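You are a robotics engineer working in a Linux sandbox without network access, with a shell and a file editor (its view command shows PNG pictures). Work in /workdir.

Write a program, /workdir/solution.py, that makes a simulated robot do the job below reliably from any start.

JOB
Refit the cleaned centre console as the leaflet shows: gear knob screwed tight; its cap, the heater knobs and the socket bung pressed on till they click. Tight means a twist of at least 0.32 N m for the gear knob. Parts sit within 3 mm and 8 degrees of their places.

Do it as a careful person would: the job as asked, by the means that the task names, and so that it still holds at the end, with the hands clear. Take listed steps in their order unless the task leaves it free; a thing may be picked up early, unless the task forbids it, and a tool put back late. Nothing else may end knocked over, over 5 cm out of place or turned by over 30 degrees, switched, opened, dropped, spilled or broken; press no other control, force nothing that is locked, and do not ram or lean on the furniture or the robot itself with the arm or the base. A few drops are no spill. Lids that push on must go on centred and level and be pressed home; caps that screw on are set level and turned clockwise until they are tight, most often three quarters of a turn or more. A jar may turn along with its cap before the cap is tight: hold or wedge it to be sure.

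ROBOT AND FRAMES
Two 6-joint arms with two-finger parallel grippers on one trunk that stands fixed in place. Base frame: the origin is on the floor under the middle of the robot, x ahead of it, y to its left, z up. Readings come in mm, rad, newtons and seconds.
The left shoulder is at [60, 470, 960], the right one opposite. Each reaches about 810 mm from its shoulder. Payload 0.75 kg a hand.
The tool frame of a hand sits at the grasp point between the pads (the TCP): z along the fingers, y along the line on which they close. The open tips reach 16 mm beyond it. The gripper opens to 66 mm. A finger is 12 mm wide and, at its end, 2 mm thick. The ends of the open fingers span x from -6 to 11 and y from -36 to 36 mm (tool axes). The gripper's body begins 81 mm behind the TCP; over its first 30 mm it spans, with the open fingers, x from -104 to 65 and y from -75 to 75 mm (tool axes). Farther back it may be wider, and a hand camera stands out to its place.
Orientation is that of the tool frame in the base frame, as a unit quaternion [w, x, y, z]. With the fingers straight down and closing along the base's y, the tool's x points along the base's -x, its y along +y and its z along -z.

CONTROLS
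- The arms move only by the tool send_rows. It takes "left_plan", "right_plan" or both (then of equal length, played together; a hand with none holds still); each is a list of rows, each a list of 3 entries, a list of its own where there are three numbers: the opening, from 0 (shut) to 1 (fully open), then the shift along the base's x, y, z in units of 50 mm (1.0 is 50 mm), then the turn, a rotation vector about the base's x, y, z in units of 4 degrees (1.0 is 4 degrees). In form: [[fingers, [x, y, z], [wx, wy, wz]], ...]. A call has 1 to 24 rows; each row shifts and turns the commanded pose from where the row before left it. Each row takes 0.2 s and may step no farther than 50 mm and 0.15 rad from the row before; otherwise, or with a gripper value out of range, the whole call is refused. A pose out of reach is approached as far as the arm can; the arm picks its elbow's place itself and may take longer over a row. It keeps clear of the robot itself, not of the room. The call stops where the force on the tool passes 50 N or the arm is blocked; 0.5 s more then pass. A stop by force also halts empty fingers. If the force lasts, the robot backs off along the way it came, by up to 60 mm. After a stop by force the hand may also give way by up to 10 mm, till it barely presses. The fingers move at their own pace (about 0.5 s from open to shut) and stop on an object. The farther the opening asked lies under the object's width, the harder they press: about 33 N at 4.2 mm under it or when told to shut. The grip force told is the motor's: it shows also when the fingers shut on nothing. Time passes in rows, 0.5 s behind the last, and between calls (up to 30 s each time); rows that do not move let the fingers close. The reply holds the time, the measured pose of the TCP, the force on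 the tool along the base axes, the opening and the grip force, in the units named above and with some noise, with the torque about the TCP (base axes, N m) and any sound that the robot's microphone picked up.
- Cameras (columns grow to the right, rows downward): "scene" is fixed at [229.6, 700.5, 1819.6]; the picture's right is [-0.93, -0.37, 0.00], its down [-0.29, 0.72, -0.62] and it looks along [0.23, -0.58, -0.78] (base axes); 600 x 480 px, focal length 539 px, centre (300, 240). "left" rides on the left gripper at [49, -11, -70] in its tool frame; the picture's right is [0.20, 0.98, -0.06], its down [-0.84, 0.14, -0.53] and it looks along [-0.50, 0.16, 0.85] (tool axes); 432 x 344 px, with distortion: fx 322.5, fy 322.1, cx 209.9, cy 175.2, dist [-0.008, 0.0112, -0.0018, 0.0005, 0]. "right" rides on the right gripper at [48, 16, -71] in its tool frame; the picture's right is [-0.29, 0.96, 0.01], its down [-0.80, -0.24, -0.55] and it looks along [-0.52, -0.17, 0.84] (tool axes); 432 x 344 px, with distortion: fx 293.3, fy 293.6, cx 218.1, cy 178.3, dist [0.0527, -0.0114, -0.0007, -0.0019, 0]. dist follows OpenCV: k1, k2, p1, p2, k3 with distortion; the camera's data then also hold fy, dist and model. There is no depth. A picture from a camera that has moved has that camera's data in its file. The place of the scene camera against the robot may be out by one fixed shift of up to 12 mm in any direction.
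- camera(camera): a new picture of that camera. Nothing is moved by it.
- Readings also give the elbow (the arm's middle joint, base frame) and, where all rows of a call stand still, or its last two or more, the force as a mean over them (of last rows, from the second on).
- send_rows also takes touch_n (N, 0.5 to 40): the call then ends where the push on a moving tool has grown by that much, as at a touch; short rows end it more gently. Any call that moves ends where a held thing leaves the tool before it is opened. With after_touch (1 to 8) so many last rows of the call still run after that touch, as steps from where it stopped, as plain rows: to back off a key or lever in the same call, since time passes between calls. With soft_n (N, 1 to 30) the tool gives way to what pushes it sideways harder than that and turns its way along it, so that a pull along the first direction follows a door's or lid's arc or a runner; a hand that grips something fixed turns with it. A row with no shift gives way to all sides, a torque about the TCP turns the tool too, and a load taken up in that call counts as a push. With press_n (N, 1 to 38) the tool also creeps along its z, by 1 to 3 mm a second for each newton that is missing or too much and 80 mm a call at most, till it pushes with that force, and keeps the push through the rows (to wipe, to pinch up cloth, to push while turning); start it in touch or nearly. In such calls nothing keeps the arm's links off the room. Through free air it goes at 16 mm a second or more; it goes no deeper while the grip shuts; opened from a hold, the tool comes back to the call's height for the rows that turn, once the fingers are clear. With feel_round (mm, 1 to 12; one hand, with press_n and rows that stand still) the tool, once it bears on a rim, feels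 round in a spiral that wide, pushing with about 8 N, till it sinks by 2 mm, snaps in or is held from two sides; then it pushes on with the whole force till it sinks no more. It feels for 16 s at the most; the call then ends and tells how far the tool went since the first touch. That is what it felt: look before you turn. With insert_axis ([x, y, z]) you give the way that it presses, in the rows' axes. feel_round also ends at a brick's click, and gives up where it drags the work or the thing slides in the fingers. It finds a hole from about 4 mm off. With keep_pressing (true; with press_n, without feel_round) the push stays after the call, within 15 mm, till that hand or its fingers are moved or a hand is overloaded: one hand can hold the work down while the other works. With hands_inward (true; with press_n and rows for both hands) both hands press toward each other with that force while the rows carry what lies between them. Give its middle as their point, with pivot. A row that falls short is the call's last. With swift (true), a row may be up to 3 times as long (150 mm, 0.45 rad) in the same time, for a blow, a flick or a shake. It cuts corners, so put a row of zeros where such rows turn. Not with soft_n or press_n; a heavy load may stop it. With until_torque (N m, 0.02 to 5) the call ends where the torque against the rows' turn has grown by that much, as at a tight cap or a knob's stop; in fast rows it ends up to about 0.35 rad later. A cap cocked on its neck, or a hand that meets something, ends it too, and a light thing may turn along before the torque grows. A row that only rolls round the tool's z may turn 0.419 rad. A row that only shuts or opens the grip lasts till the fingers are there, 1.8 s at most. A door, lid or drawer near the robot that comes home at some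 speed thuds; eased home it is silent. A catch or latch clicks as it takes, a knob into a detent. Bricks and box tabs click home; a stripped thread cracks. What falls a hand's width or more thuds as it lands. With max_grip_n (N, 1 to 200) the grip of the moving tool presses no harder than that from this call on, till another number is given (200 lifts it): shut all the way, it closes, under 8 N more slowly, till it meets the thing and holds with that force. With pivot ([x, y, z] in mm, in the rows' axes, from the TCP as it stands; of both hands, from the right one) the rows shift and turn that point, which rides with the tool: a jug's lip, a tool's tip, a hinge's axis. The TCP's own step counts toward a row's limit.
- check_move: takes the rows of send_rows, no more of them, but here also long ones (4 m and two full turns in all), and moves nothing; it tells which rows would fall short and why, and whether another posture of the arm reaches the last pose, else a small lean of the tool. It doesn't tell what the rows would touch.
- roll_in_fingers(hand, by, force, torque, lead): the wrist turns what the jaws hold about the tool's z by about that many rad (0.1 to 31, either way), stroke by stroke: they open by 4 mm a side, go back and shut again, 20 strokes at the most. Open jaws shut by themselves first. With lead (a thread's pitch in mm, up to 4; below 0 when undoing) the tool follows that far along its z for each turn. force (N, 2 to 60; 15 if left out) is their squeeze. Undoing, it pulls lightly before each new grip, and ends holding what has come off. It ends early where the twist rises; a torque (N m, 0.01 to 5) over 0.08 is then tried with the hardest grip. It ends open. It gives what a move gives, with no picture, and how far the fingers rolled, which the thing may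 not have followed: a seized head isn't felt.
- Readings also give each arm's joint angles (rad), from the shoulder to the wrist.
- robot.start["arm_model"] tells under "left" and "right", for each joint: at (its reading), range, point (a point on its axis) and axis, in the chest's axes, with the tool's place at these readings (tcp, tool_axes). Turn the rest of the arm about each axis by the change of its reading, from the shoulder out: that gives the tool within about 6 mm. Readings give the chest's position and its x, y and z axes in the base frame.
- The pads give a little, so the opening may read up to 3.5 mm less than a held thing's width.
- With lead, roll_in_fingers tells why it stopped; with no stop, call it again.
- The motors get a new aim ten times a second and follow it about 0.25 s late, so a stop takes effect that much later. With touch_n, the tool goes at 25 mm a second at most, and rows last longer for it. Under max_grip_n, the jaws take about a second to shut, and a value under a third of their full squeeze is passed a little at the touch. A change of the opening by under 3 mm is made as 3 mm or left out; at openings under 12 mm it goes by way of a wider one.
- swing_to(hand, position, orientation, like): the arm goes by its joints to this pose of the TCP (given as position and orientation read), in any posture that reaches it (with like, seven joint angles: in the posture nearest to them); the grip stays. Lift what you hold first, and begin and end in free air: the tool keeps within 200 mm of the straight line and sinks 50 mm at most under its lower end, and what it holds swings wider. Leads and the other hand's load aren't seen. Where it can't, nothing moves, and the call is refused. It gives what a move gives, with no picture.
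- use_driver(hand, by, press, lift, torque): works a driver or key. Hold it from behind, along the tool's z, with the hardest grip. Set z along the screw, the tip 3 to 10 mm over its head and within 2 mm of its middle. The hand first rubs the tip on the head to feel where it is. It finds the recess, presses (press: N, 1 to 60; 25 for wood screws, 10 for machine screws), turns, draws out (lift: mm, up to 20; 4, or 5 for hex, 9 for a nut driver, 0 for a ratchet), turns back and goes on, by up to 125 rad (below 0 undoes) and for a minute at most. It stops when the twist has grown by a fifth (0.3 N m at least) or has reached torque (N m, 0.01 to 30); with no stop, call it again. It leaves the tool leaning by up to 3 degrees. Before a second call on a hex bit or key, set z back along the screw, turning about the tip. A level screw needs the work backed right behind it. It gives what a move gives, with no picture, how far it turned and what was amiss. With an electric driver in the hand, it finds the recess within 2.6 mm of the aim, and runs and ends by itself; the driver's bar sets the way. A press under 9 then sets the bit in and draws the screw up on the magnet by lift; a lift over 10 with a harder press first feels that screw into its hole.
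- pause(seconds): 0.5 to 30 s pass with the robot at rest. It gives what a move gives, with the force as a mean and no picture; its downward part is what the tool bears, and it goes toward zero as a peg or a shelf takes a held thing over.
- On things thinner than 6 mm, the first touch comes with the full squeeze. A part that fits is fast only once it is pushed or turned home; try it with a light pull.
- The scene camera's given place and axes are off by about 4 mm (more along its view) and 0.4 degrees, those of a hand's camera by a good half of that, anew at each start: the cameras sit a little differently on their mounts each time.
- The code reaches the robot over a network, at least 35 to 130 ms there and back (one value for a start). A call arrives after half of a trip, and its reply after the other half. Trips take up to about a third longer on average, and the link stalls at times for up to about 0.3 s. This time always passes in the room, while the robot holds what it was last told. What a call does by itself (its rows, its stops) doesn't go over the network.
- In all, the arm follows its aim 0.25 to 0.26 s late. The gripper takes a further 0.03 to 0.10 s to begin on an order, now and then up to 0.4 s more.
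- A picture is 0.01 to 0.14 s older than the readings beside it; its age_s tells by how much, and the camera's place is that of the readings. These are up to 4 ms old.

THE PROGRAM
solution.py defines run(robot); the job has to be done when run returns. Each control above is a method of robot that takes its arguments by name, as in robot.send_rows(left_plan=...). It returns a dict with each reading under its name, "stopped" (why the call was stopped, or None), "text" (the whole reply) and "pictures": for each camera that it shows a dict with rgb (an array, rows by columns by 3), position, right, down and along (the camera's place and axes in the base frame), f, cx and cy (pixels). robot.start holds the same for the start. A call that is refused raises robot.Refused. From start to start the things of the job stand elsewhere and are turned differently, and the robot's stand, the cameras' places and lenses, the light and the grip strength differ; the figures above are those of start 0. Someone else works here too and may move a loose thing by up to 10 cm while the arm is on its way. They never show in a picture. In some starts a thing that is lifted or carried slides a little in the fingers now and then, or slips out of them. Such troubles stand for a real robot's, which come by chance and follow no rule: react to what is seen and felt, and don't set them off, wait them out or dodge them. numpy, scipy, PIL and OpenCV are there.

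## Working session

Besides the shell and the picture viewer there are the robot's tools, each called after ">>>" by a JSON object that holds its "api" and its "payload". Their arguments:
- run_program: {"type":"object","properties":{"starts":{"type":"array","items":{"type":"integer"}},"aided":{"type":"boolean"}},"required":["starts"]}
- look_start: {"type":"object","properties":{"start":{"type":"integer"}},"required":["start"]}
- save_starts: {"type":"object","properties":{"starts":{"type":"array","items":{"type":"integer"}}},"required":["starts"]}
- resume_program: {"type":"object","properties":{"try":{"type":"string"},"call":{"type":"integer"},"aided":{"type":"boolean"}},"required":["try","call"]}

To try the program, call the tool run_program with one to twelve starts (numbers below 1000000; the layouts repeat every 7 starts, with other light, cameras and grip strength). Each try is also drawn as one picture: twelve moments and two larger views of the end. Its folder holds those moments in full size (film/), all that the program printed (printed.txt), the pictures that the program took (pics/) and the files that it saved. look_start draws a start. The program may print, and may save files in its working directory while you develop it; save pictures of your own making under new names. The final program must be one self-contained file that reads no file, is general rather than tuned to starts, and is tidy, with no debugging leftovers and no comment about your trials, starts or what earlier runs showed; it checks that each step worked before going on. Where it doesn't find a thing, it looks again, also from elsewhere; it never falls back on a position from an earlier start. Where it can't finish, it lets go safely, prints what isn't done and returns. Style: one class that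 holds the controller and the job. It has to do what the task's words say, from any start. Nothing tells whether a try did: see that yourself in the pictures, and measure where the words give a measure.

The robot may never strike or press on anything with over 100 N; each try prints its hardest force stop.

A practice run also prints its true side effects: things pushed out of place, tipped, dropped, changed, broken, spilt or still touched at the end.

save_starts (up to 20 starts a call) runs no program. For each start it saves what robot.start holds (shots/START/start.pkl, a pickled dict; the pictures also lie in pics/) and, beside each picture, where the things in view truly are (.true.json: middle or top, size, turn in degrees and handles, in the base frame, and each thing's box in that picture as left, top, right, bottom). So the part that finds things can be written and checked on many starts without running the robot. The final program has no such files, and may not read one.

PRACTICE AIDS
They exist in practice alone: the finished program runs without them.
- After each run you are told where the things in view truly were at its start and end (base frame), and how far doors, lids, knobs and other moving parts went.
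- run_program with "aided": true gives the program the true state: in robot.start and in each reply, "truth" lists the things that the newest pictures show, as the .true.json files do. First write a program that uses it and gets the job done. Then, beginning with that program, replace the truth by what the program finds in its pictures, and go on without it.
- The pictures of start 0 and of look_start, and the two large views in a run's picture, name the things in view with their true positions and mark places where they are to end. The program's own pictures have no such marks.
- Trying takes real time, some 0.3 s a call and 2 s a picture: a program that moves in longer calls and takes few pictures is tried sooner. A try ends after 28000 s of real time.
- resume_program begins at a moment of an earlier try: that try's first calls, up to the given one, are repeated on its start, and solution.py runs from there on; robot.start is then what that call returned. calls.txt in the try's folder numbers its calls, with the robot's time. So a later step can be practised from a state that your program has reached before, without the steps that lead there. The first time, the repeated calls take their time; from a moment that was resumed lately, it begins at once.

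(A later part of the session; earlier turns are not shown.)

>>> {"api": "run_program", "payload": {"starts": [26,27,29,31,32,34,35,36,37,38,39,40], "aided": true}}

```text
start 26: the program ran to its end; ended at 1590 s after 1229 calls; force stops 0; side effects: none; picture: runs/029_start26/film.png
truly, at the start (base frame, mm): centre console middle [497.0, -20.0, 805.0], turned -91.0 degrees; red switch middle [423.0, 317.0, 761.0], turned -93.0 degrees; blue switch middle [360.0, 195.0, 761.0], turned -85.0 degrees; green switch middle [377.0, 373.0, 761.0], turned -73.0 degrees; orange switch middle [449.0, 256.0, 761.0], turned -83.0 degrees; white switch middle [461.0, 412.0, 761.0], turned -102.0 degrees; yellow switch middle [384.0, 453.0, 761.0], turned -110.0 degrees; cup liner middle [435.0, -297.0, 771.0], turned -97.0 degrees; cup liner middle [437.0, -403.0, 771.0], turned -79.0 degrees; coin holder middle [589.0, -416.0, 762.0], turned -103.0 degrees; gear gaiter middle [558.0, -323.0, 774.0], turned -76.0 degrees; gaiter collar middle [618.0, 451.0, 753.0], turned -57.0 degrees; gear knob middle [665.0, -291.0, 770.0], turned -88.0 degrees; knob cap middle [733.0, -366.0, 755.0], turned -99.0 degrees; heater knob middle [541.0, 326.0, 758.0], turned -88.0 degrees; heater knob middle [541.0, 407.0, 758.0], turned -66.0 degrees
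truly, at the end (base frame, mm): centre console middle [497.0, -20.0, 805.0], turned -91.0 degrees; red switch middle [459.0, 89.0, 791.0], turned -91.0 degrees; blue switch middle [499.0, 88.0, 791.0], turned -91.0 degrees; green switch middle [540.0, 88.0, 791.0], turned -91.0 degrees; orange switch middle [456.0, -60.0, 791.0], turned -91.0 degrees; white switch middle [497.0, -61.0, 791.0], turned -91.0 degrees; yellow switch middle [537.0, -61.0, 791.0], turned -91.0 degrees; cup liner middle [459.0, -122.0, 780.0], turned -82.0 degrees; cup liner middle [532.0, -123.0, 780.0], turned -49.0 degrees; coin holder middle [520.0, -184.0, 800.0], turned -90.0 degrees; gear gaiter middle [498.0, 14.0, 812.0], turned -91.0 degrees; gaiter collar middle [498.0, 14.0, 843.0], turned -151.0 degrees; gear knob middle [498.0, 14.0, 870.0], turned -120.0 degrees; knob cap middle [498.0, 14.0, 895.0], turned -53.0 degrees; heater knob middle [548.0, 142.0, 802.0], turned -104.0 degrees; heater knob middle [451.0, 144.0, 802.0], turned -96.0 degrees
real 1797s

start 27: the program ran to its end; ended at 1663 s after 1312 calls; force stops 0; side effects: none; picture: runs/029_start27/film.png
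truly, at the start (base frame, mm): centre console middle [533.0, -30.0, 785.0], turned -69.0 degrees; red switch middle [468.0, 206.0, 742.0], turned -73.0 degrees; blue switch middle [380.0, 196.0, 742.0], turned -72.0 degrees; green switch middle [403.0, 279.0, 742.0], turned -90.0 degrees; orange switch middle [320.0, 217.0, 742.0], turned -73.0 degrees; white switch middle [280.0, 336.0, 742.0], turned -113.0 degrees; yellow switch middle [332.0, 343.0, 742.0], turned -44.0 degrees; cup liner middle [410.0, -238.0, 753.0], turned -56.0 degrees; cup liner middle [479.0, -333.0, 753.0], turned -49.0 degrees; coin holder middle [572.0, -411.0, 743.0], turned -46.0 degrees; gear gaiter middle [572.0, -288.0, 755.0], turned -58.0 degrees; gaiter collar middle [668.0, 382.0, 735.0], turned -70.0 degrees; gear knob middle [675.0, -252.0, 752.0], turned -99.0 degrees; knob cap middle [744.0, -391.0, 737.0], turned -107.0 degrees; heater knob middle [523.0, 309.0, 740.0], turned -83.0 degrees; heater knob middle [570.0, 346.0, 740.0], turned -102.0 degrees
truly, at the end (base frame, mm): centre console middle [539.0, -30.0, 785.0], turned -70.0 degrees; red switch middle [466.0, 54.0, 771.0], turned -70.0 degrees; blue switch middle [502.0, 68.0, 771.0], turned -70.0 degrees; green switch middle [539.0, 82.0, 771.0], turned -70.0 degrees; orange switch middle [516.0, -80.0, 771.0], turned -69.0 degrees; white switch middle [553.0, -66.0, 771.0], turned -70.0 degrees; yellow switch middle [589.0, -53.0, 771.0], turned -70.0 degrees; cup liner middle [540.0, -134.0, 761.0], turned -57.0 degrees; cup liner middle [606.0, -109.0, 761.0], turned -112.0 degrees; coin holder middle [594.0, -178.0, 770.0], turned -69.0 degrees; gear gaiter middle [528.0, 1.0, 792.0], turned -70.0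 degrees; gaiter collar middle [528.0, 1.0, 822.0], turned -71.0 degrees; gear knob middle [528.0, 1.0, 848.0], turned 70.0 degrees; knob cap middle [528.0, 1.0, 871.0], turned -64.0 degrees; heater knob middle [528.0, 133.0, 782.0], turned -110.0 degrees; socket bung middle [484.0, 117.0, 771.0], turned -127.0 degrees
real 1998s

start 29: the program ran to its end; ended at 1432 s after 1077 calls; force stops 0; side effects: none; picture: runs/029_start29/film.png
truly, at the start (base frame, mm): centre console middle [504.0, -127.0, 789.0], turned -76.0 degrees; red switch middle [351.0, 226.0, 743.0], turned -100.0 degrees; blue switch middle [277.0, 12.0, 743.0], turned -88.0 degrees; yellow switch middle [360.0, 342.0, 743.0], turned -91.0 degrees; orange switch middle [253.0, 59.0, 743.0], turned -126.0 degrees; green switch middle [316.0, 84.0, 743.0], turned -124.0 degrees; white switch middle [307.0, 281.0, 743.0], turned -97.0 degrees; cup liner middle [373.0, -375.0, 754.0], turned -84.0 degrees; cup liner middle [423.0, -473.0, 754.0], turned -51.0 degrees; coin holder middle [608.0, -531.0, 744.0], turned -64.0 degrees; gear gaiter middle [548.0, -406.0, 757.0], turned -70.0 degrees; gaiter collar middle [599.0, 325.0, 735.0], turned -51.0 degrees; gear knob middle [723.0, -258.0, 753.0], turned -103.0 degrees; knob cap middle [722.0, -393.0, 738.0], turned -93.0 degrees; heater knob middle [429.0, 133.0, 740.0], turned -87.0 degrees; heater knob middle [446.0, 207.0, 740.0], turned -114.0 degrees
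truly, at the end (base frame, mm): centre console middle [508.0, -129.0, 789.0], turned -77.0 degrees; red switch middle [443.0, -31.0, 774.0], turned -77.0 degrees; blue switch middle [483.0, -21.0, 774.0], turned -77.0 degrees; yellow switch middle [523.0, -13.0, 774.0], turned -77.0 degrees; orange switch middle [477.0, -178.0, 774.0], turned -77.0 degrees; green switch middle [518.0, -169.0, 774.0], turned -77.0 degrees; white switch middle [558.0, -160.0, 774.0], turned -77.0 degrees; cup liner middle [496.0, -238.0, 763.0], turned -70.0 degrees; cup liner middle [568.0, -221.0, 763.0], turned -22.0 degrees; coin holder middle [546.0, -292.0, 773.0], turned -77.0 degrees; gear gaiter middle [500.0, -96.0, 795.0], turned -77.0 degrees; gaiter collar middle [500.0, -96.0, 827.0], turned -6.0 degrees; gear knob middle [501.0, -95.0, 854.0], turned 38.0 degrees; knob cap middle [501.0, -95.0, 879.0], turned -64.0 degrees; heater knob middle [423.0, 21.0, 785.0], turned -130.0 degrees; socket bung middle [471.0, 32.0, 774.0], turned -73.0 degrees
real 1643s

start 31: the program ran to its end; ended at 1738 s after 1355 calls; force stops 0; side effects: none; picture: runs/029_start31/film.png
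truly, at the start (base frame, mm): centre console middle [522.0, -181.0, 791.0], turned -97.0 degrees; red switch middle [495.0, 214.0, 748.0], turned -105.0 degrees; blue switch middle [420.0, 96.0, 748.0], turned -105.0 degrees; green switch middle [418.0, 150.0, 748.0], turned -90.0 degrees; orange switch middle [513.0, 100.0, 748.0], turned -92.0 degrees; yellow switch middle [481.0, 318.0, 748.0], turned -94.0 degrees; white switch middle [617.0, 313.0, 748.0], turned -129.0 degrees; cup liner middle [369.0, -329.0, 758.0], turned -71.0 degrees; cup liner middle [361.0, -419.0, 758.0], turned -81.0 degrees; coin holder middle [512.0, -556.0, 749.0], turned -101.0 degrees; gear gaiter middle [470.0, -457.0, 761.0], turned -87.0 degrees; gaiter collar middle [740.0, 256.0, 740.0], turned -99.0 degrees; gear knob middle [625.0, -442.0, 757.0], turned -112.0 degrees; knob cap middle [726.0, -423.0, 742.0], turned -79.0 degrees; heater knob middle [550.0, 194.0, 745.0], turned -93.0 degrees; heater knob middle [550.0, 248.0, 745.0], turned -77.0 degrees
truly, at the end (base frame, mm): centre console middle [517.0, -182.0, 791.0], turned -97.0 degrees; red switch middle [490.0, -72.0, 777.0], turned -97.0 degrees; blue switch middle [529.0, -76.0, 777.0], turned -97.0 degrees; green switch middle [569.0, -81.0, 777.0], turned -97.0 degrees; orange switch middle [472.0, -217.0, 777.0], turned -97.0 degrees; yellow switch middle [512.0, -221.0, 777.0], turned -97.0 degrees; white switch middle [552.0, -226.0, 777.0], turned -97.0 degrees; cup liner middle [469.0, -277.0, 767.0], turned -71.0 degrees; cup liner middle [541.0, -285.0, 767.0], turned -67.0 degrees; coin holder middle [497.0, -342.0, 776.0], turned -96.0 degrees; gear gaiter middle [521.0, -149.0, 798.0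], turned -97.0 degrees; gaiter collar middle [520.0, -149.0, 828.0], turned -98.0 degrees; gear knob middle [521.0, -149.0, 855.0], turned 157.0 degrees; knob cap middle [521.0, -149.0, 878.0], turned -49.0 degrees; heater knob middle [488.0, -18.0, 788.0], turned -153.0 degrees; heater knob middle [583.0, -30.0, 788.0], turned -153.0 degrees
real 1866s

start 32: the program ran to its end; ended at 1664 s after 1246 calls; force stops 0; side effects: none; picture: runs/029_start32/film.png
truly, at the start (base frame, mm): centre console middle [521.0, -13.0, 800.0], turned -101.0 degrees; red switch middle [483.0, 301.0, 755.0], turned -80.0 degrees; blue switch middle [365.0, 231.0, 755.0], turned -118.0 degrees; green switch middle [384.0, 312.0, 755.0], turned -123.0 degrees; orange switch middle [415.0, 217.0, 755.0], turned -96.0 degrees; white switch middle [503.0, 344.0, 755.0], turned -81.0 degrees; yellow switch middle [414.0, 414.0, 755.0], turned -79.0 degrees; cup liner middle [493.0, -314.0, 766.0], turned -74.0 degrees; cup liner middle [506.0, -438.0, 766.0], turned -46.0 degrees; coin holder middle [619.0, -435.0, 756.0], turned -90.0 degrees; gear gaiter middle [587.0, -311.0, 769.0], turned -81.0 degrees; gaiter collar middle [647.0, 392.0, 747.0], turned -94.0 degrees; gear knob middle [686.0, -283.0, 765.0], turned -115.0 degrees; knob cap middle [675.0, -363.0, 750.0], turned -101.0 degrees; heater knob middle [678.0, 161.0, 752.0], turned -48.0 degrees; heater knob middle [586.0, 262.0, 752.0], turned -66.0 degrees
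truly, at the end (base frame, mm): centre console middle [534.0, -12.0, 800.0], turned -103.0 degrees; red switch middle [519.0, 102.0, 785.0], turned -103.0 degrees; blue switch middle [559.0, 93.0, 785.0], turned -103.0 degrees; green switch middle [598.0, 84.0, 785.0], turned -103.0 degrees; orange switch middle [486.0, -43.0, 785.0], turned -103.0 degrees; white switch middle [525.0, -52.0, 785.0], turned -103.0 degrees; yellow switch middle [565.0, -61.0, 785.0], turned -103.0 degrees; cup liner middle [547.0, -120.0, 775.0], turned -63.0 degrees; cup liner middle [475.0, -103.0, 774.0], turned -18.0 degrees; coin holder middle [498.0, -172.0, 784.0], turned -103.0 degrees; gear gaiter middle [542.0, 20.0, 806.0], turned -103.0 degrees; gaiter collar middle [542.0, 20.0, 837.0], turned -96.0 degrees; gear knob middle [542.0, 21.0, 864.0], turned 74.0 degrees; knob cap middle [542.0, 21.0, 889.0], turned -101.0 degrees; heater knob middle [523.0, 157.0, 796.0], turned -139.0 degrees; heater knob middle [618.0, 135.0, 796.0], turned -53.0 degrees
real 1911s

start 34: the program ran to its end; ended at 1637 s after 1222 calls; force stops 0; side effects: none; picture: runs/029_start34/film.png
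truly, at the start (base frame, mm): centre console middle [533.0, -30.0, 785.0], turned -69.0 degrees; red switch middle [468.0, 206.0, 742.0], turned -73.0 degrees; blue switch middle [380.0, 196.0, 742.0], turned -72.0 degrees; green switch middle [403.0, 279.0, 742.0], turned -90.0 degrees; orange switch middle [320.0, 217.0, 742.0], turned -73.0 degrees; white switch middle [280.0, 336.0, 742.0], turned -113.0 degrees; yellow switch middle [332.0, 343.0, 742.0], turned -44.0 degrees; cup liner middle [410.0, -238.0, 753.0], turned -56.0 degrees; cup liner middle [479.0, -333.0, 753.0], turned -49.0 degrees; coin holder middle [572.0, -411.0, 743.0], turned -46.0 degrees; gear gaiter middle [572.0, -288.0, 755.0], turned -58.0 degrees; gaiter collar middle [668.0, 382.0, 735.0], turned -70.0 degrees; gear knob middle [675.0, -252.0, 752.0], turned -99.0 degrees; knob cap middle [744.0, -391.0, 737.0], turned -107.0 degrees; heater knob middle [523.0, 309.0, 740.0], turned -83.0 degrees; heater knob middle [570.0, 346.0, 740.0], turned -102.0 degrees
truly, at the end (base frame, mm): centre console middle [552.0, -21.0, 785.0], turned -70.0 degrees; red switch middle [480.0, 65.0, 771.0], turned -70.0 degrees; blue switch middle [517.0, 78.0, 771.0], turned -70.0 degrees; green switch middle [554.0, 91.0, 771.0], turned -70.0 degrees; orange switch middle [528.0, -71.0, 771.0], turned -70.0 degrees; white switch middle [565.0, -58.0, 771.0], turned -70.0 degrees; yellow switch middle [602.0, -44.0, 771.0], turned -70.0 degrees; cup liner middle [551.0, -125.0, 761.0], turned -58.0 degrees; cup liner middle [618.0, -102.0, 762.0], turned -112.0 degrees; coin holder middle [606.0, -169.0, 770.0], turned -71.0 degrees; gear gaiter middle [541.0, 10.0, 792.0], turned -70.0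 degrees; gaiter collar middle [541.0, 10.0, 822.0], turned -87.0 degrees; gear knob middle [541.0, 10.0, 848.0], turned 68.0 degrees; knob cap middle [541.0, 10.0, 871.0], turned -69.0 degrees; heater knob middle [456.0, 111.0, 782.0], turned -104.0 degrees; heater knob middle [544.0, 142.0, 782.0], turned -118.0 degrees
real 1953s

start 35: the program ran to its end; ended at 1759 s after 1431 calls; force stops 0; side effects: none; picture: runs/029_start35/film.png
truly, at the start (base frame, mm): centre console middle [547.0, -70.0, 805.0], turned -80.0 degrees; red switch middle [545.0, 271.0, 755.0], turned -105.0 degrees; blue switch middle [446.0, 196.0, 755.0], turned -82.0 degrees; yellow switch middle [451.0, 373.0, 755.0], turned -102.0 degrees; orange switch middle [515.0, 212.0, 755.0], turned -132.0 degrees; green switch middle [519.0, 332.0, 755.0], turned -91.0 degrees; white switch middle [487.0, 259.0, 755.0], turned -85.0 degrees; cup liner middle [488.0, -359.0, 767.0], turned -78.0 degrees; cup liner middle [411.0, -478.0, 767.0], turned -82.0 degrees; coin holder middle [538.0, -497.0, 757.0], turned -74.0 degrees; gear gaiter middle [605.0, -371.0, 771.0], turned -100.0 degrees; gaiter collar middle [746.0, 319.0, 747.0], turned -89.0 degrees; gear knob middle [731.0, -341.0, 766.0], turned -93.0 degrees; knob cap middle [705.0, -502.0, 749.0], turned -100.0 degrees; heater knob middle [642.0, 216.0, 752.0], turned -97.0 degrees; heater knob middle [620.0, 314.0, 752.0], turned -83.0 degrees
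truly, at the end (base frame, mm): centre console middle [552.0, -68.0, 805.0], turned -81.0 degrees; red switch middle [488.0, 45.0, 789.0], turned -81.0 degrees; blue switch middle [532.0, 52.0, 789.0], turned -81.0 degrees; yellow switch middle [577.0, 59.0, 789.0], turned -80.0 degrees; orange switch middle [515.0, -119.0, 789.0], turned -81.0 degrees; green switch middle [559.0, -112.0, 789.0], turned -81.0 degrees; white switch middle [604.0, -104.0, 789.0], turned -81.0 degrees; cup liner middle [530.0, -186.0, 777.0], turned -63.0 degrees; cup liner middle [611.0, -172.0, 777.0], turned 8.0 degrees; coin holder middle [582.0, -249.0, 788.0], turned -81.0 degrees; gear gaiter middle [546.0, -30.0, 813.0], turned -81.0 degrees; gaiter collar middle [546.0, -31.0, 847.0], turned -119.0 degrees; gear knob middle [546.0, -30.0, 877.0], turned -174.0 degrees; knob cap middle [546.0, -30.0, 904.0], turned -38.0 degrees; heater knob middle [576.0, 120.0, 801.0], turned -112.0 degrees; heater knob middle [469.0, 103.0, 801.0], turned -115.0 degrees
real 2037s

start 36: the program ran to its end; ended at 1350 s after 1028 calls; force stops 0; side effects: none; picture: runs/029_start36/film.png
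truly, at the start (base frame, mm): centre console middle [504.0, -127.0, 789.0], turned -76.0 degrees; red switch middle [351.0, 226.0, 743.0], turned -100.0 degrees; blue switch middle [277.0, 12.0, 743.0], turned -88.0 degrees; yellow switch middle [360.0, 342.0, 743.0], turned -91.0 degrees; orange switch middle [253.0, 59.0, 743.0], turned -126.0 degrees; green switch middle [316.0, 84.0, 743.0], turned -124.0 degrees; white switch middle [307.0, 281.0, 743.0], turned -97.0 degrees; cup liner middle [373.0, -375.0, 754.0], turned -84.0 degrees; cup liner middle [423.0, -473.0, 754.0], turned -51.0 degrees; coin holder middle [608.0, -531.0, 744.0], turned -64.0 degrees; gear gaiter middle [548.0, -406.0, 757.0], turned -70.0 degrees; gaiter collar middle [599.0, 325.0, 735.0], turned -51.0 degrees; gear knob middle [723.0, -258.0, 753.0], turned -103.0 degrees; knob cap middle [722.0, -393.0, 738.0], turned -93.0 degrees; heater knob middle [429.0, 133.0, 740.0], turned -87.0 degrees; heater knob middle [446.0, 207.0, 740.0], turned -114.0 degrees
truly, at the end (base frame, mm): centre console middle [506.0, -129.0, 789.0], turned -76.0 degrees; red switch middle [440.0, -32.0, 774.0], turned -76.0 degrees; blue switch middle [480.0, -22.0, 774.0], turned -76.0 degrees; yellow switch middle [520.0, -12.0, 774.0], turned -77.0 degrees; orange switch middle [475.0, -179.0, 774.0], turned -76.0 degrees; green switch middle [516.0, -169.0, 774.0], turned -76.0 degrees; white switch middle [556.0, -159.0, 774.0], turned -76.0 degrees; cup liner middle [494.0, -238.0, 763.0], turned -69.0 degrees; cup liner middle [566.0, -220.0, 763.0], turned -21.0 degrees; coin holder middle [546.0, -291.0, 773.0], turned -76.0 degrees; gear gaiter middle [498.0, -96.0, 795.0], turned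 -76.0 degrees; gaiter collar middle [498.0, -96.0, 827.0], turned -5.0 degrees; gear knob middle [497.0, -96.0, 854.0], turned 43.0 degrees; knob cap middle [497.0, -96.0, 879.0], turned -63.0 degrees; heater knob middle [419.0, 20.0, 785.0], turned -87.0 degrees; heater knob middle [515.0, 43.0, 785.0], turned -159.0 degrees
real 1603s

start 37: the program ran to its end; ended at 1476 s after 1193 calls; force stops 0; side effects: none; picture: runs/029_start37/film.png
truly, at the start (base frame, mm): centre console middle [585.0, -60.0, 803.0], turned -88.0 degrees; red switch middle [415.0, 225.0, 755.0], turned -99.0 degrees; blue switch middle [363.0, 32.0, 755.0], turned -50.0 degrees; white switch middle [478.0, 332.0, 755.0], turned -52.0 degrees; orange switch middle [317.0, 90.0, 755.0], turned -109.0 degrees; yellow switch middle [420.0, 319.0, 755.0], turned -87.0 degrees; green switch middle [308.0, 242.0, 755.0], turned -79.0 degrees; cup liner middle [477.0, -387.0, 766.0], turned -85.0 degrees; cup liner middle [543.0, -533.0, 766.0], turned -80.0 degrees; coin holder middle [662.0, -494.0, 756.0], turned -74.0 degrees; gear gaiter middle [602.0, -405.0, 769.0], turned -73.0 degrees; gaiter collar middle [681.0, 296.0, 746.0], turned -103.0 degrees; gear knob middle [743.0, -303.0, 765.0], turned -68.0 degrees; knob cap middle [673.0, -346.0, 749.0], turned -90.0 degrees; heater knob middle [556.0, 239.0, 751.0], turned -44.0 degrees; heater knob middle [474.0, 240.0, 751.0], turned -80.0 degrees
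truly, at the end (base frame, mm): centre console middle [582.0, -62.0, 803.0], turned -89.0 degrees; red switch middle [536.0, 55.0, 787.0], turned -89.0 degrees; blue switch middle [579.0, 56.0, 787.0], turned -89.0 degrees; white switch middle [623.0, 57.0, 787.0], turned -89.0 degrees; yellow switch middle [583.0, -106.0, 787.0], turned -89.0 degrees; green switch middle [627.0, -106.0, 787.0], turned -89.0 degrees; cup liner middle [624.0, -173.0, 776.0], turned 5.0 degrees; cup liner middle [544.0, -174.0, 776.0], turned -37.0 degrees; coin holder middle [584.0, -241.0, 786.0], turned -89.0 degrees; gear gaiter middle [581.0, -25.0, 811.0], turned -89.0 degrees; gaiter collar middle [580.0, -25.0, 844.0], turned -91.0 degrees; gear knob middle [581.0, -25.0, 874.0], turned 173.0 degrees; knob cap middle [581.0, -25.0, 901.0], turned -107.0 degrees; heater knob middle [525.0, 114.0, 799.0], turned -102.0 degrees; socket bung middle [578.0, 115.0, 788.0], turned -104.0 degrees
real 1762s

start 38: the program ran to its end; ended at 1748 s after 1333 calls; force stops 0; side effects: none; picture: runs/029_start38/film.png
truly, at the start (base frame, mm): centre console middle [522.0, -181.0, 791.0], turned -97.0 degrees; red switch middle [495.0, 214.0, 748.0], turned -105.0 degrees; blue switch middle [420.0, 96.0, 748.0], turned -105.0 degrees; green switch middle [418.0, 150.0, 748.0], turned -90.0 degrees; orange switch middle [513.0, 101.0, 748.0], turned -92.0 degrees; yellow switch middle [481.0, 318.0, 748.0], turned -94.0 degrees; white switch middle [617.0, 313.0, 748.0], turned -129.0 degrees; cup liner middle [369.0, -329.0, 758.0], turned -71.0 degrees; cup liner middle [361.0, -418.0, 758.0], turned -81.0 degrees; coin holder middle [512.0,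 -556.0, 749.0], turned -101.0 degrees; gear gaiter middle [470.0, -457.0, 761.0], turned -87.0 degrees; gaiter collar middle [740.0, 256.0, 740.0], turned -99.0 degrees; gear knob middle [625.0, -442.0, 757.0], turned -112.0 degrees; knob cap middle [726.0, -423.0, 742.0], turned -79.0 degrees; heater knob middle [550.0, 194.0, 745.0], turned -93.0 degrees; heater knob middle [550.0, 248.0, 745.0], turned -77.0 degrees
truly, at the end (base frame, mm): centre console middle [512.0, -181.0, 791.0], turned -100.0 degrees; red switch middle [491.0, -69.0, 777.0], turned -100.0 degrees; blue switch middle [531.0, -77.0, 777.0], turned -100.0 degrees; green switch middle [570.0, -84.0, 777.0], turned -100.0 degrees; orange switch middle [466.0, -213.0, 777.0], turned -100.0 degrees; yellow switch middle [505.0, -220.0, 777.0], turned -100.0 degrees; white switch middle [544.0, -227.0, 777.0], turned -100.0 degrees; cup liner middle [459.0, -272.0, 767.0], turned -74.0 degrees; cup liner middle [530.0, -285.0, 767.0], turned -69.0 degrees; coin holder middle [485.0, -339.0, 776.0], turned -100.0 degrees; gear gaiter middle [518.0, -148.0, 798.0], turned -100.0 degrees; gaiter collar middle [518.0, -148.0, 828.0], turned -100.0 degrees; gear knob middle [518.0, -148.0, 855.0], turned 150.0 degrees; knob cap middle [518.0, -148.0, 878.0], turned -51.0 degrees; heater knob middle [493.0, -16.0, 788.0], turned -157.0 degrees; heater knob middle [586.0, -32.0, 788.0], turned -9.0 degrees
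real 1879s

start 39: the program ran to its end; ended at 1459 s after 1138 calls; force stops 0; side effects: none; picture: runs/029_start39/film.png
truly, at the start (base frame, mm): centre console middle [521.0, -13.0, 801.0], turned -100.0 degrees; red switch middle [486.0, 324.0, 755.0], turned -73.0 degrees; blue switch middle [427.0, 225.0, 755.0], turned -89.0 degrees; green switch middle [390.0, 313.0, 755.0], turned -72.0 degrees; orange switch middle [491.0, 245.0, 755.0], turned -103.0 degrees; white switch middle [372.0, 374.0, 755.0], turned -93.0 degrees; yellow switch middle [406.0, 441.0, 755.0], turned -48.0 degrees; cup liner middle [493.0, -314.0, 766.0], turned -74.0 degrees; cup liner middle [506.0, -438.0, 766.0], turned -46.0 degrees; coin holder middle [619.0, -435.0, 756.0], turned -90.0 degrees; gear gaiter middle [587.0, -311.0, 769.0], turned -81.0 degrees; gaiter collar middle [628.0, 360.0, 747.0], turned -62.0 degrees; gear knob middle [686.0, -283.0, 765.0], turned -115.0 degrees; knob cap middle [797.0, -351.0, 750.0], turned -53.0 degrees; heater knob middle [667.0, 288.0, 752.0], turned -74.0 degrees; heater knob middle [496.0, 398.0, 752.0], turned -98.0 degrees
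truly, at the end (base frame, mm): centre console middle [524.0, -14.0, 801.0], turned -101.0 degrees; red switch middle [505.0, 104.0, 786.0], turned -101.0 degrees; blue switch middle [546.0, 96.0, 786.0], turned -102.0 degrees; green switch middle [587.0, 88.0, 786.0], turned -101.0 degrees; orange switch middle [476.0, -47.0, 786.0], turned -101.0 degrees; white switch middle [516.0, -54.0, 786.0], turned -101.0 degrees; yellow switch middle [557.0, -63.0, 786.0], turned -101.0 degrees; cup liner middle [542.0, -124.0, 775.0], turned -60.0 degrees; cup liner middle [467.0, -109.0, 775.0], turned -17.0 degrees; coin holder middle [492.0, -180.0, 785.0], turned -101.0 degrees; gear gaiter middle [531.0, 21.0, 808.0], turned -101.0 degrees; gaiter collar middle [531.0, 20.0, 840.0], turned -48.0 degrees; gear knob middle [531.0, 21.0, 868.0], turned -130.0 degrees; knob cap middle [797.0, -351.0, 750.0], turned -53.0 degrees; heater knob middle [606.0, 141.0, 798.0], turned -90.0 degrees; heater knob middle [508.0, 161.0, 798.0], turned -129.0 degrees
Stopped because no hand can take the knob cap where it lies. Not fitted: knob cap.
real 1718s

start 40: the program ran to its end; ended at 938 s after 730 calls; force stops 0; side effects: none; picture: runs/029_start40/film.png
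truly, at the start (base frame, mm): centre console middle [497.0, -20.0, 805.0], turned -91.0 degrees; red switch middle [423.0, 317.0, 761.0], turned -93.0 degrees; blue switch middle [360.0, 195.0, 761.0], turned -85.0 degrees; green switch middle [377.0, 373.0, 761.0], turned -73.0 degrees; orange switch middle [449.0, 256.0, 761.0], turned -83.0 degrees; white switch middle [461.0, 412.0, 761.0], turned -102.0 degrees; yellow switch middle [384.0, 453.0, 761.0], turned -110.0 degrees; cup liner middle [435.0, -297.0, 771.0], turned -97.0 degrees; cup liner middle [437.0, -403.0, 771.0], turned -79.0 degrees; coin holder middle [589.0, -416.0, 762.0], turned -103.0 degrees; gear gaiter middle [558.0, -323.0, 774.0], turned -76.0 degrees; gaiter collar middle [619.0, 451.0, 753.0], turned -57.0 degrees; gear knob middle [665.0, -291.0, 770.0], turned -88.0 degrees; knob cap middle [733.0, -366.0, 755.0], turned -99.0 degrees; heater knob middle [541.0, 326.0, 758.0], turned -88.0 degrees; heater knob middle [541.0, 407.0, 758.0], turned -66.0 degrees
truly, at the end (base frame, mm): centre console middle [499.0, -21.0, 805.0], turned -91.0 degrees; red switch middle [461.0, 88.0, 791.0], turned -91.0 degrees; blue switch middle [502.0, 87.0, 791.0], turned -91.0 degrees; green switch middle [543.0, 86.0, 791.0], turned -91.0 degrees; orange switch middle [458.0, -61.0, 791.0], turned -91.0 degrees; white switch middle [499.0, -62.0, 791.0], turned -91.0 degrees; yellow switch middle [539.0, -63.0, 791.0], turned -91.0 degrees; cup liner middle [460.0, -122.0, 780.0], turned -82.0 degrees; cup liner middle [533.0, -125.0, 780.0], turned -50.0 degrees; coin holder middle [496.0, -186.0, 790.0], turned -91.0 degrees; gear gaiter middle [558.0, -323.0, 774.0], turned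 -76.0 degrees; gaiter collar middle [619.0, 451.0, 753.0], turned -57.0 degrees; gear knob middle [665.0, -291.0, 770.0], turned -88.0 degrees; knob cap middle [733.0, -366.0, 755.0], turned -99.0 degrees; heater knob middle [552.0, 141.0, 802.0], turned -104.0 degrees; heater knob middle [454.0, 143.0, 802.0], turned -97.0 degrees
Stopped because the coin holder would not go home. Not fitted: coin holder, gaiter, collar, gear knob, knob cap.
real 857s
```

```bash
cd /workdir; python dev/sm.py $(cd runs; ls -d 029_*) | cut -c1-260; python dev/sm.py -a 029_start26 | grep coin
```

```text
== 029_start26
blue switch 124: L4/1.4 m86 h94 h93 s13 h94 s0 i0.2(95)
yellow switch 203: L0/0.3(rest) m96 h97 h97 s1 R20/1.9 m91 h97 h97 c2 s2 P36 i0.6(100)
orange switch 362: L0/0.3(rest) m98 h99 h99~3 s1 R4/1.1 m98 h99 h98 s3 P43 i0.2(99)
socket bung 449: L16/1.4 m89 h88 h91 creep!472 s10 s5 snap P22 i-0.3(97)
cup liner 637: R0/1.3 m92 h92 h80 s35 h80 s32 P38 i0.0(92)
coin holder 707: R0/1.0 m67 R0/1.6 m52 h74~4 h73 s14 h62 s13 h52 s11 s2 P45 i1.2(68)/t13
gaiter 808: R24/1.7 m88 h85 h85 s48 s30 s6 s0 i0.5(76)
collar 853: L20/3.0 m98 h93 h88~2 s10 s1 i0.2(71)
gear knob 891: R24/1.3 m90 h87 h91 s-2 screw920 .................... i0.4(90)
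knob cap 1183: R28/3.3 m74 h94~4 h86 s5 s2 snap P21 i0.6(93)
== 029_start27
green switch 89: L16/1.9 m86 h94 h98 s13 s-0 c4 i0.0(83)
socket bung 449: L12/1.2 m87 h88 h84 s5 P43 i1.7(94) s6 snap P43 i-0.5(94)
heater knob 530: L4/0.9 m91 h94 h95 s10 h92~5/t6 creep!567 s9 s0 P40 i0.6(94) s5 snap P31 i-0.3(91)
heater knob 617: L0/0.7 m89 h92 h93 creep!641 s1 snap P28 i0.2(89)
cup liner 660: R24/3.2 m95 h83 h83 s24 s0 c! i0.9(95)
collar 823: L28/3.8 m92 h95 h94 c3 creep!847 s-0 i0.5(64)
gear knob 863: R28/1.7 m88 h82 h89 s7 s4 h87~5/t5 s4 h73 s4 s-0 screw937 ......................... c! i0.3(90)
knob cap 1261: R28/3.9 m97 h94 h84 s1 snap P23 c! i0.3(94)
== 029_start29
blue switch 123: R16/1.8 m21!128 SEARCH128 R16/1.8 m86 h98 h84 s0 i0.2(96)
cup liner 533: R0/1.3 m93 h91 h70 creep!557 s32 P38 i-0.1(95)
coin holder 586: R4/1.0 m86 h85 h90 s2 P39 i-0.8(90)
gear knob 715: R40/3.4 m82 h74 h81 s-1 screw742 ..................... c2 i-0.2(79)
== 029_start31
cup liner 722: R0/1.3 m91 h71 h89 s38 h93 s31 P40 i0.1(95)
gear knob 1006: R8/0.3 m86 h84 h79 s-1 screw1035 .................... c2 i-0.1(81)
== 029_start32
white switch 263: L0/0.2(rest) m87 h96 h97~3 s0 R24/2.3 m95 h97 h94 s18 s16 s12 s0 i0.4(100)
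heater knob 443: aside heater knob m73 h78 h96 s-0 L20/1.9 m81 h96 h92 s11 s4 snap P17 i0.5(93)
cup liner 555: R8/2.0 m83 h80 h74 s27 s17 s12 s1 i0.7(87)
coin holder 641: R4/1.0 m85 h78 h86~2 s2 P40 i-0.1(90)
collar 726: L24/4.1 m93 h96 h89 s-0 i0.3(64)
gear knob 767: R36/2.4 m86 h81 h83 s-2 screw792 ................................... i-0.0(81)
knob cap 1173: R36/5.6 m73 h90~5 h81 s2 P41 i1.0(97) s5 snap P12 i0.1(95)
== 029_start34
yellow switch 184: L0/0.3(rest) m93 h99 h99 creep!203 s1 R28/2.6 m96 h95 h82 s0 i0.8(99)
white switch 261: L0/0.6(rest) m90 h91 h98 s1 R16/1.7 m96 h94 h94 s0 c4 i0.7(100)
orange switch 341: L0/0.2(rest) m90 h99 h98~5 s1 R8/1.3 m97 h98 h96 s0 i0.5(99)
heater knob 459: L4/0.9 m93 h96 h96 s10 s2 P44 i0.8(93) s5 snap P28 i0.4(93)
heater knob 539: L0/0.8 m92 h95 h95 s1 P40 i1.0(92) s5 snap P32 c3 i-0.2(91)
cup liner 607: R24/3.2 m84 h80 h81 s30 P37 c4 i1.4(86)
gaiter 749: R28/1.9 m76 h69 h82 s4 s-1 i0.1(85)
gear knob 823: R28/1.6 m91 h86 h74 s-1 screw853 ............................ c3 i0.1(80)
== 029_start35
yellow switch 84: L32/3.2 m96 h97 h98 s13 s2 P43 i0.2(94)
white switch 199: L0/0.2(rest) m95 h96 h96~4 s1 R24/2.1 m97 h96 h91 s0 i0.6(100)
green switch 273: L0/0.3(rest) m85 h95 h94 s0 R16/1.4 m97 h99 h96 s17 s15 h95 s-0 i0.6(92)
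orange switch 372: L4/0.3(rest) m84 h97 h99 s1 R4/1.1 m96 h99 h95 s11 h93 s12 s0 i0.2(98)
socket bung 465: L40/3.3(rest) m84 h77 h74 s1 L8/0.9 m83 h88 h88 s5 snap s-0 P11 i-0.2(94)
gaiter 726: R28/1.9 m88 h72 h79 s6 h43 s7 h42 s6 P40 i6.2(43)@815 P44 iinf(45)@846 R28/1.6 m81 h36 h69 s7 h45 s6 h43 s7 P32 iinf(80)@940 R28/1.6 m85 h38 h76 s-1 i0.0(80)
collar 981: L36/4.8 m86 h68 h77 s1 i0.8(65)
gear knob 1021: R32/1.9 m91 h73 h75 s0 screw1048 .............................. i-0.2(89)
== 029_start36
socket bung 335: L8/1.0 m90 h88~2 h84 s10 s5 snap P22 i0.0(95)
gear knob 673: R40/3.3 m89 h76 h85 s-1 screw704 ..................... i0.3(83)
== 029_start37
green switch 186: L0/0.3(rest) m88 h97 h98 s-1 R32/3.1 m84 h96~2 h90 s0 i1.0(98)
heater knob 404: L24/2.7 m93 h73 h90 s2 P39 c! i2.3(92) s6 snap P24 i1.2(95)
heater knob 480: L8/1.0 m94 h97 h87 s1 P41 i1.0(95) s4 snap P24 i0.2(93)
coin holder 628: R8/1.2 m82 h92 h81 s6 h44~4/t8 s2 P37 i-0.6(87)
gaiter 706: R36/2.7 m90 h69 h68 s24 s-1 i0.2(82)
collar 749: L44/6.1 m82 h85~4 h81 s-0 i-0.2(78)
gear knob 790: R40/3.0 m79 h75 h76 s-1 screw816 ................................ c3 i0.3(77)
== 029_start38
heater knob 541: L40/7.7 m82 creep!551 L40/7.6 m83 h80 h75 putback570 s-0 L40/7.6 m76 h88 h77 putback608 s0 L40/7.6 m82 h81 h75 putback646 s3 L40/7.5 m52 h83~4 h74 s11 s2 snap P14 c3 i0.6(92)
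gear knob 1005: R8/0.3 m89 h88 h81 s-1 screw1028 .................... i-0.1(88)
== 029_start39
coin holder 668: R4/1.0 m39!670 SEARCH670 R12/1.4 m86 h93~2 h91 s-1 i0.3(93)
gear knob 789: R36/2.4 m89 h87 h77 s-2 screw817 .............................. c2 i-0.5(79)
knob cap 1135: noroute
== 029_start40
green switch 83: L12/2.3 m13!86 SEARCH86 L16/2.2 m87 h98 h91 s0 i0.8(95)
white switch 258: L0/0.3(rest) m87 h97 h96 s3 R12/1.4 m96 h97 h97 s15 h97 s-0 i0.6(100)
orange switch 350: L0/0.3(rest) m88 h100 h99 s2 R4/1.1 m90 h99 h98~3 s0 i0.1(99)
socket bung 426: L16/1.4 m87 h90 h91 snap s0 P14 i0.0(96)
heater knob 501: L0/0.6 m91 h95 h88~2 s1 snap P26 i-0.1(93)
coin holder 667: R0/1.0 m65 R0/1.6 m55 R0/1.0 m66 R0/1.6 m56 R0/1.0 m72 R0/1.5 m61 R0/1.0 m77 R0/1.4 m77 R0/1.0 m80 h90 h94 s-1 iinf(87)@728
coin holder 707: R0/1.0 m67 R0/1.6 m52 h74~4 h73 s14 h62 s13 h52 s11 s2 P45 i1.2(68)/t13
```

```bash
cd /workdir; for s in 26 40; do awk '/PART coin/{p=1} /PART gaiter/{p=0} p' runs/029_start$s/trace.txt | head -22 | cut -c1-190; done
```

```text
PART coin holder 707 clock 926.8
  route 707 right lean 0 cost 1.0 entry 15.5 [ 492.4 -189.5  776.9] 0.1s
    measure 709 True [ -1.8 -19.4  -0.2  -0.    0.   -0.1] 0.60 0.55 0.67 seen 0.69 TRUE-est [21.7 -5.4 -0.2] tilt 0
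  route 709 right lean 0 cost 1.6 entry 15.5 [ 492.4 -189.5  776.9] 0.1s
    measure 711 True [ 0.  -3.2 -0.1 -0.   0.   0.1] 0.52 0.51 0.44 seen 0.63 TRUE-est [24.9 -6.1 -0.1] tilt 0
    creep 724 True 12 -1.7 [-0.5  0.5  0. ]
    hold 727 True [-2.3 -0.2 -3.6  0.  -0.3 -0.4] 0.35 0.74 0.47 seen 0.65 gap 31.7/32.0 TRUE-est [27.7 -6.2  3. ] tilt 0
    hold 730 True [-0.1 -0.1  0.  -0.   0.2  0.3] 0.73 0.73 0.72 seen 0.60 gap 31.7/32.0 TRUE-est [27.2 -0.2  1.1] tilt 0
    console 730 False [0. 0. 0.] sup 0.98 n 13 
    console 734 True [ 0. -0.  0.] sup 0.82 n 145 
    creep 744 True 9 -1.4 [0.2 0.5 0. ]
    sink 748 4 left 13.5 [1.5 1.5] [4. 2. 9.]
    insert 750 left 12.8
    hold 752 True [ 0.1  0.1  0.1 -0.  -0.3  0. ] 0.54 0.62 0.38 0.28 0.35 0.26 seen 0.46 gap 31.6/32.0 TRUE-est [27.3  0.3  1. ] tilt 0
    console 752 False [0. 0. 0.] sup 0.88 n 23 
    console 756 True [-0.  0.  0.] sup 0.83 n 145 
    creep 760 True 3 -2.8 [-1.1 -1.9  0. ]
    sink 763 3 left 12.8 [2.3 0.9] [-2. -0.  8.]
    insert 765 left 10.6
    hold 767 True [ 0.   0.3  0.1 -0.  -0.1 -0.1] 0.42 0.52 0.33 0.30 0.25 0.19 seen 0.63 gap 31.6/32.0 TRUE-est [28.3 -0.8  2.2] tilt 2
    console 767 False [0. 0. 0.] sup 0.58 n 15 
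    console 771 True [-0.  0.  0.] sup 0.79 n 139 
PART coin holder 667 clock 866.6
  route 667 right lean 0 cost 1.0 entry 15.6 [ 492.  -189.2  776.4] 0.1s
    measure 669 True [ -4.2 -19.5  -0.3  -0.   -0.   -0.6] 0.59 0.65 0.60 seen 0.69 TRUE-est [23.9 -4.7 -0.5] tilt 0
  route 669 right lean 0 cost 1.6 entry 15.6 [ 492.  -189.2  776.4] 0.1s
    measure 671 True [ 0.4 16.6 -0.2 -0.   0.   0.3] 0.55 0.46 0.54 seen 0.63 TRUE-est [ 7.8 -0.4 -0.3] tilt 0
  route 671 right lean 0 cost 1.0 entry 15.6 [ 492.  -189.2  776.4] 0.1s
    measure 673 True [ -0.4 -16.9  -0.3  -0.    0.   -0.5] 0.61 0.56 0.66 seen 0.55 TRUE-est [24.1 -4.7 -0. ] tilt 0
  route 673 right lean 0 cost 1.6 entry 15.6 [ 492.  -189.2  776.4] 0.1s
    measure 675 True [ 0.6 17.2 -0.3 -0.1  0.   1.1] 0.57 0.50 0.57 seen 0.63 TRUE-est [ 7.5 -0.   0.3] tilt 0
  route 675 right lean 0 cost 1.0 entry 15.6 [ 492.  -189.2  776.4] 0.1s
    measure 677 True [ -1.1 -16.4  -0.3  -0.    0.   -1.2] 0.65 0.72 0.65 seen 0.53 TRUE-est [23.3 -4.6  0.6] tilt 0
  route 677 right lean 0 cost 1.5 entry 15.6 [ 492.  -189.2  776.4] 0.1s
    measure 679 True [ 0.5 16.9 -0.3 -0.   0.   1. ] 0.61 0.56 0.60 seen 0.63 TRUE-est [ 7.  -0.2  0.9] tilt 0
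  route 679 right lean 0 cost 1.0 entry 15.6 [ 492.  -189.2  776.4] 0.1s
    measure 681 True [ -0.4 -16.5  -0.4  -0.    0.   -0.9] 0.71 0.64 0.77 seen 0.55 TRUE-est [23.  -4.2  1.3] tilt 0
  route 681 right lean 0 cost 1.4 entry 15.6 [ 492.  -189.2  776.4] 0.1s
    measure 683 True [ 0.2 19.7 -0.4 -0.   0.   0.3] 0.70 0.77 0.64 seen 1.00 TRUE-est [3.9 0.6 1.8] tilt 0
  route 683 right lean 0 cost 1.0 entry 15.6 [ 492.  -189.2  776.4] 0.1s
    measure 685 True [-0.2  0.6 -0.3 -0.   0.  -0.3] 0.78 0.73 0.80 seen 0.69 TRUE-est [3.3 0.5 2.1] tilt 0
    creep 695 True 9 -0.8 [-0.3 -0.4  0. ]
    hold 698 True [ 0.   0.2 -0.2  0.  -0.1 -0.3] 0.82 0.86 0.90 seen 0.46 gap 31.4/32.0 TRUE-est [3.9 0.3 1.4] tilt 0
    hold 701 True [ 0.   0.  -0.2  0.  -0.2 -0.1] 0.87 0.90 0.94 seen 0.46 gap 31.4/32.0 TRUE-est [ 1.7 -0.1  0.1] tilt 0
```

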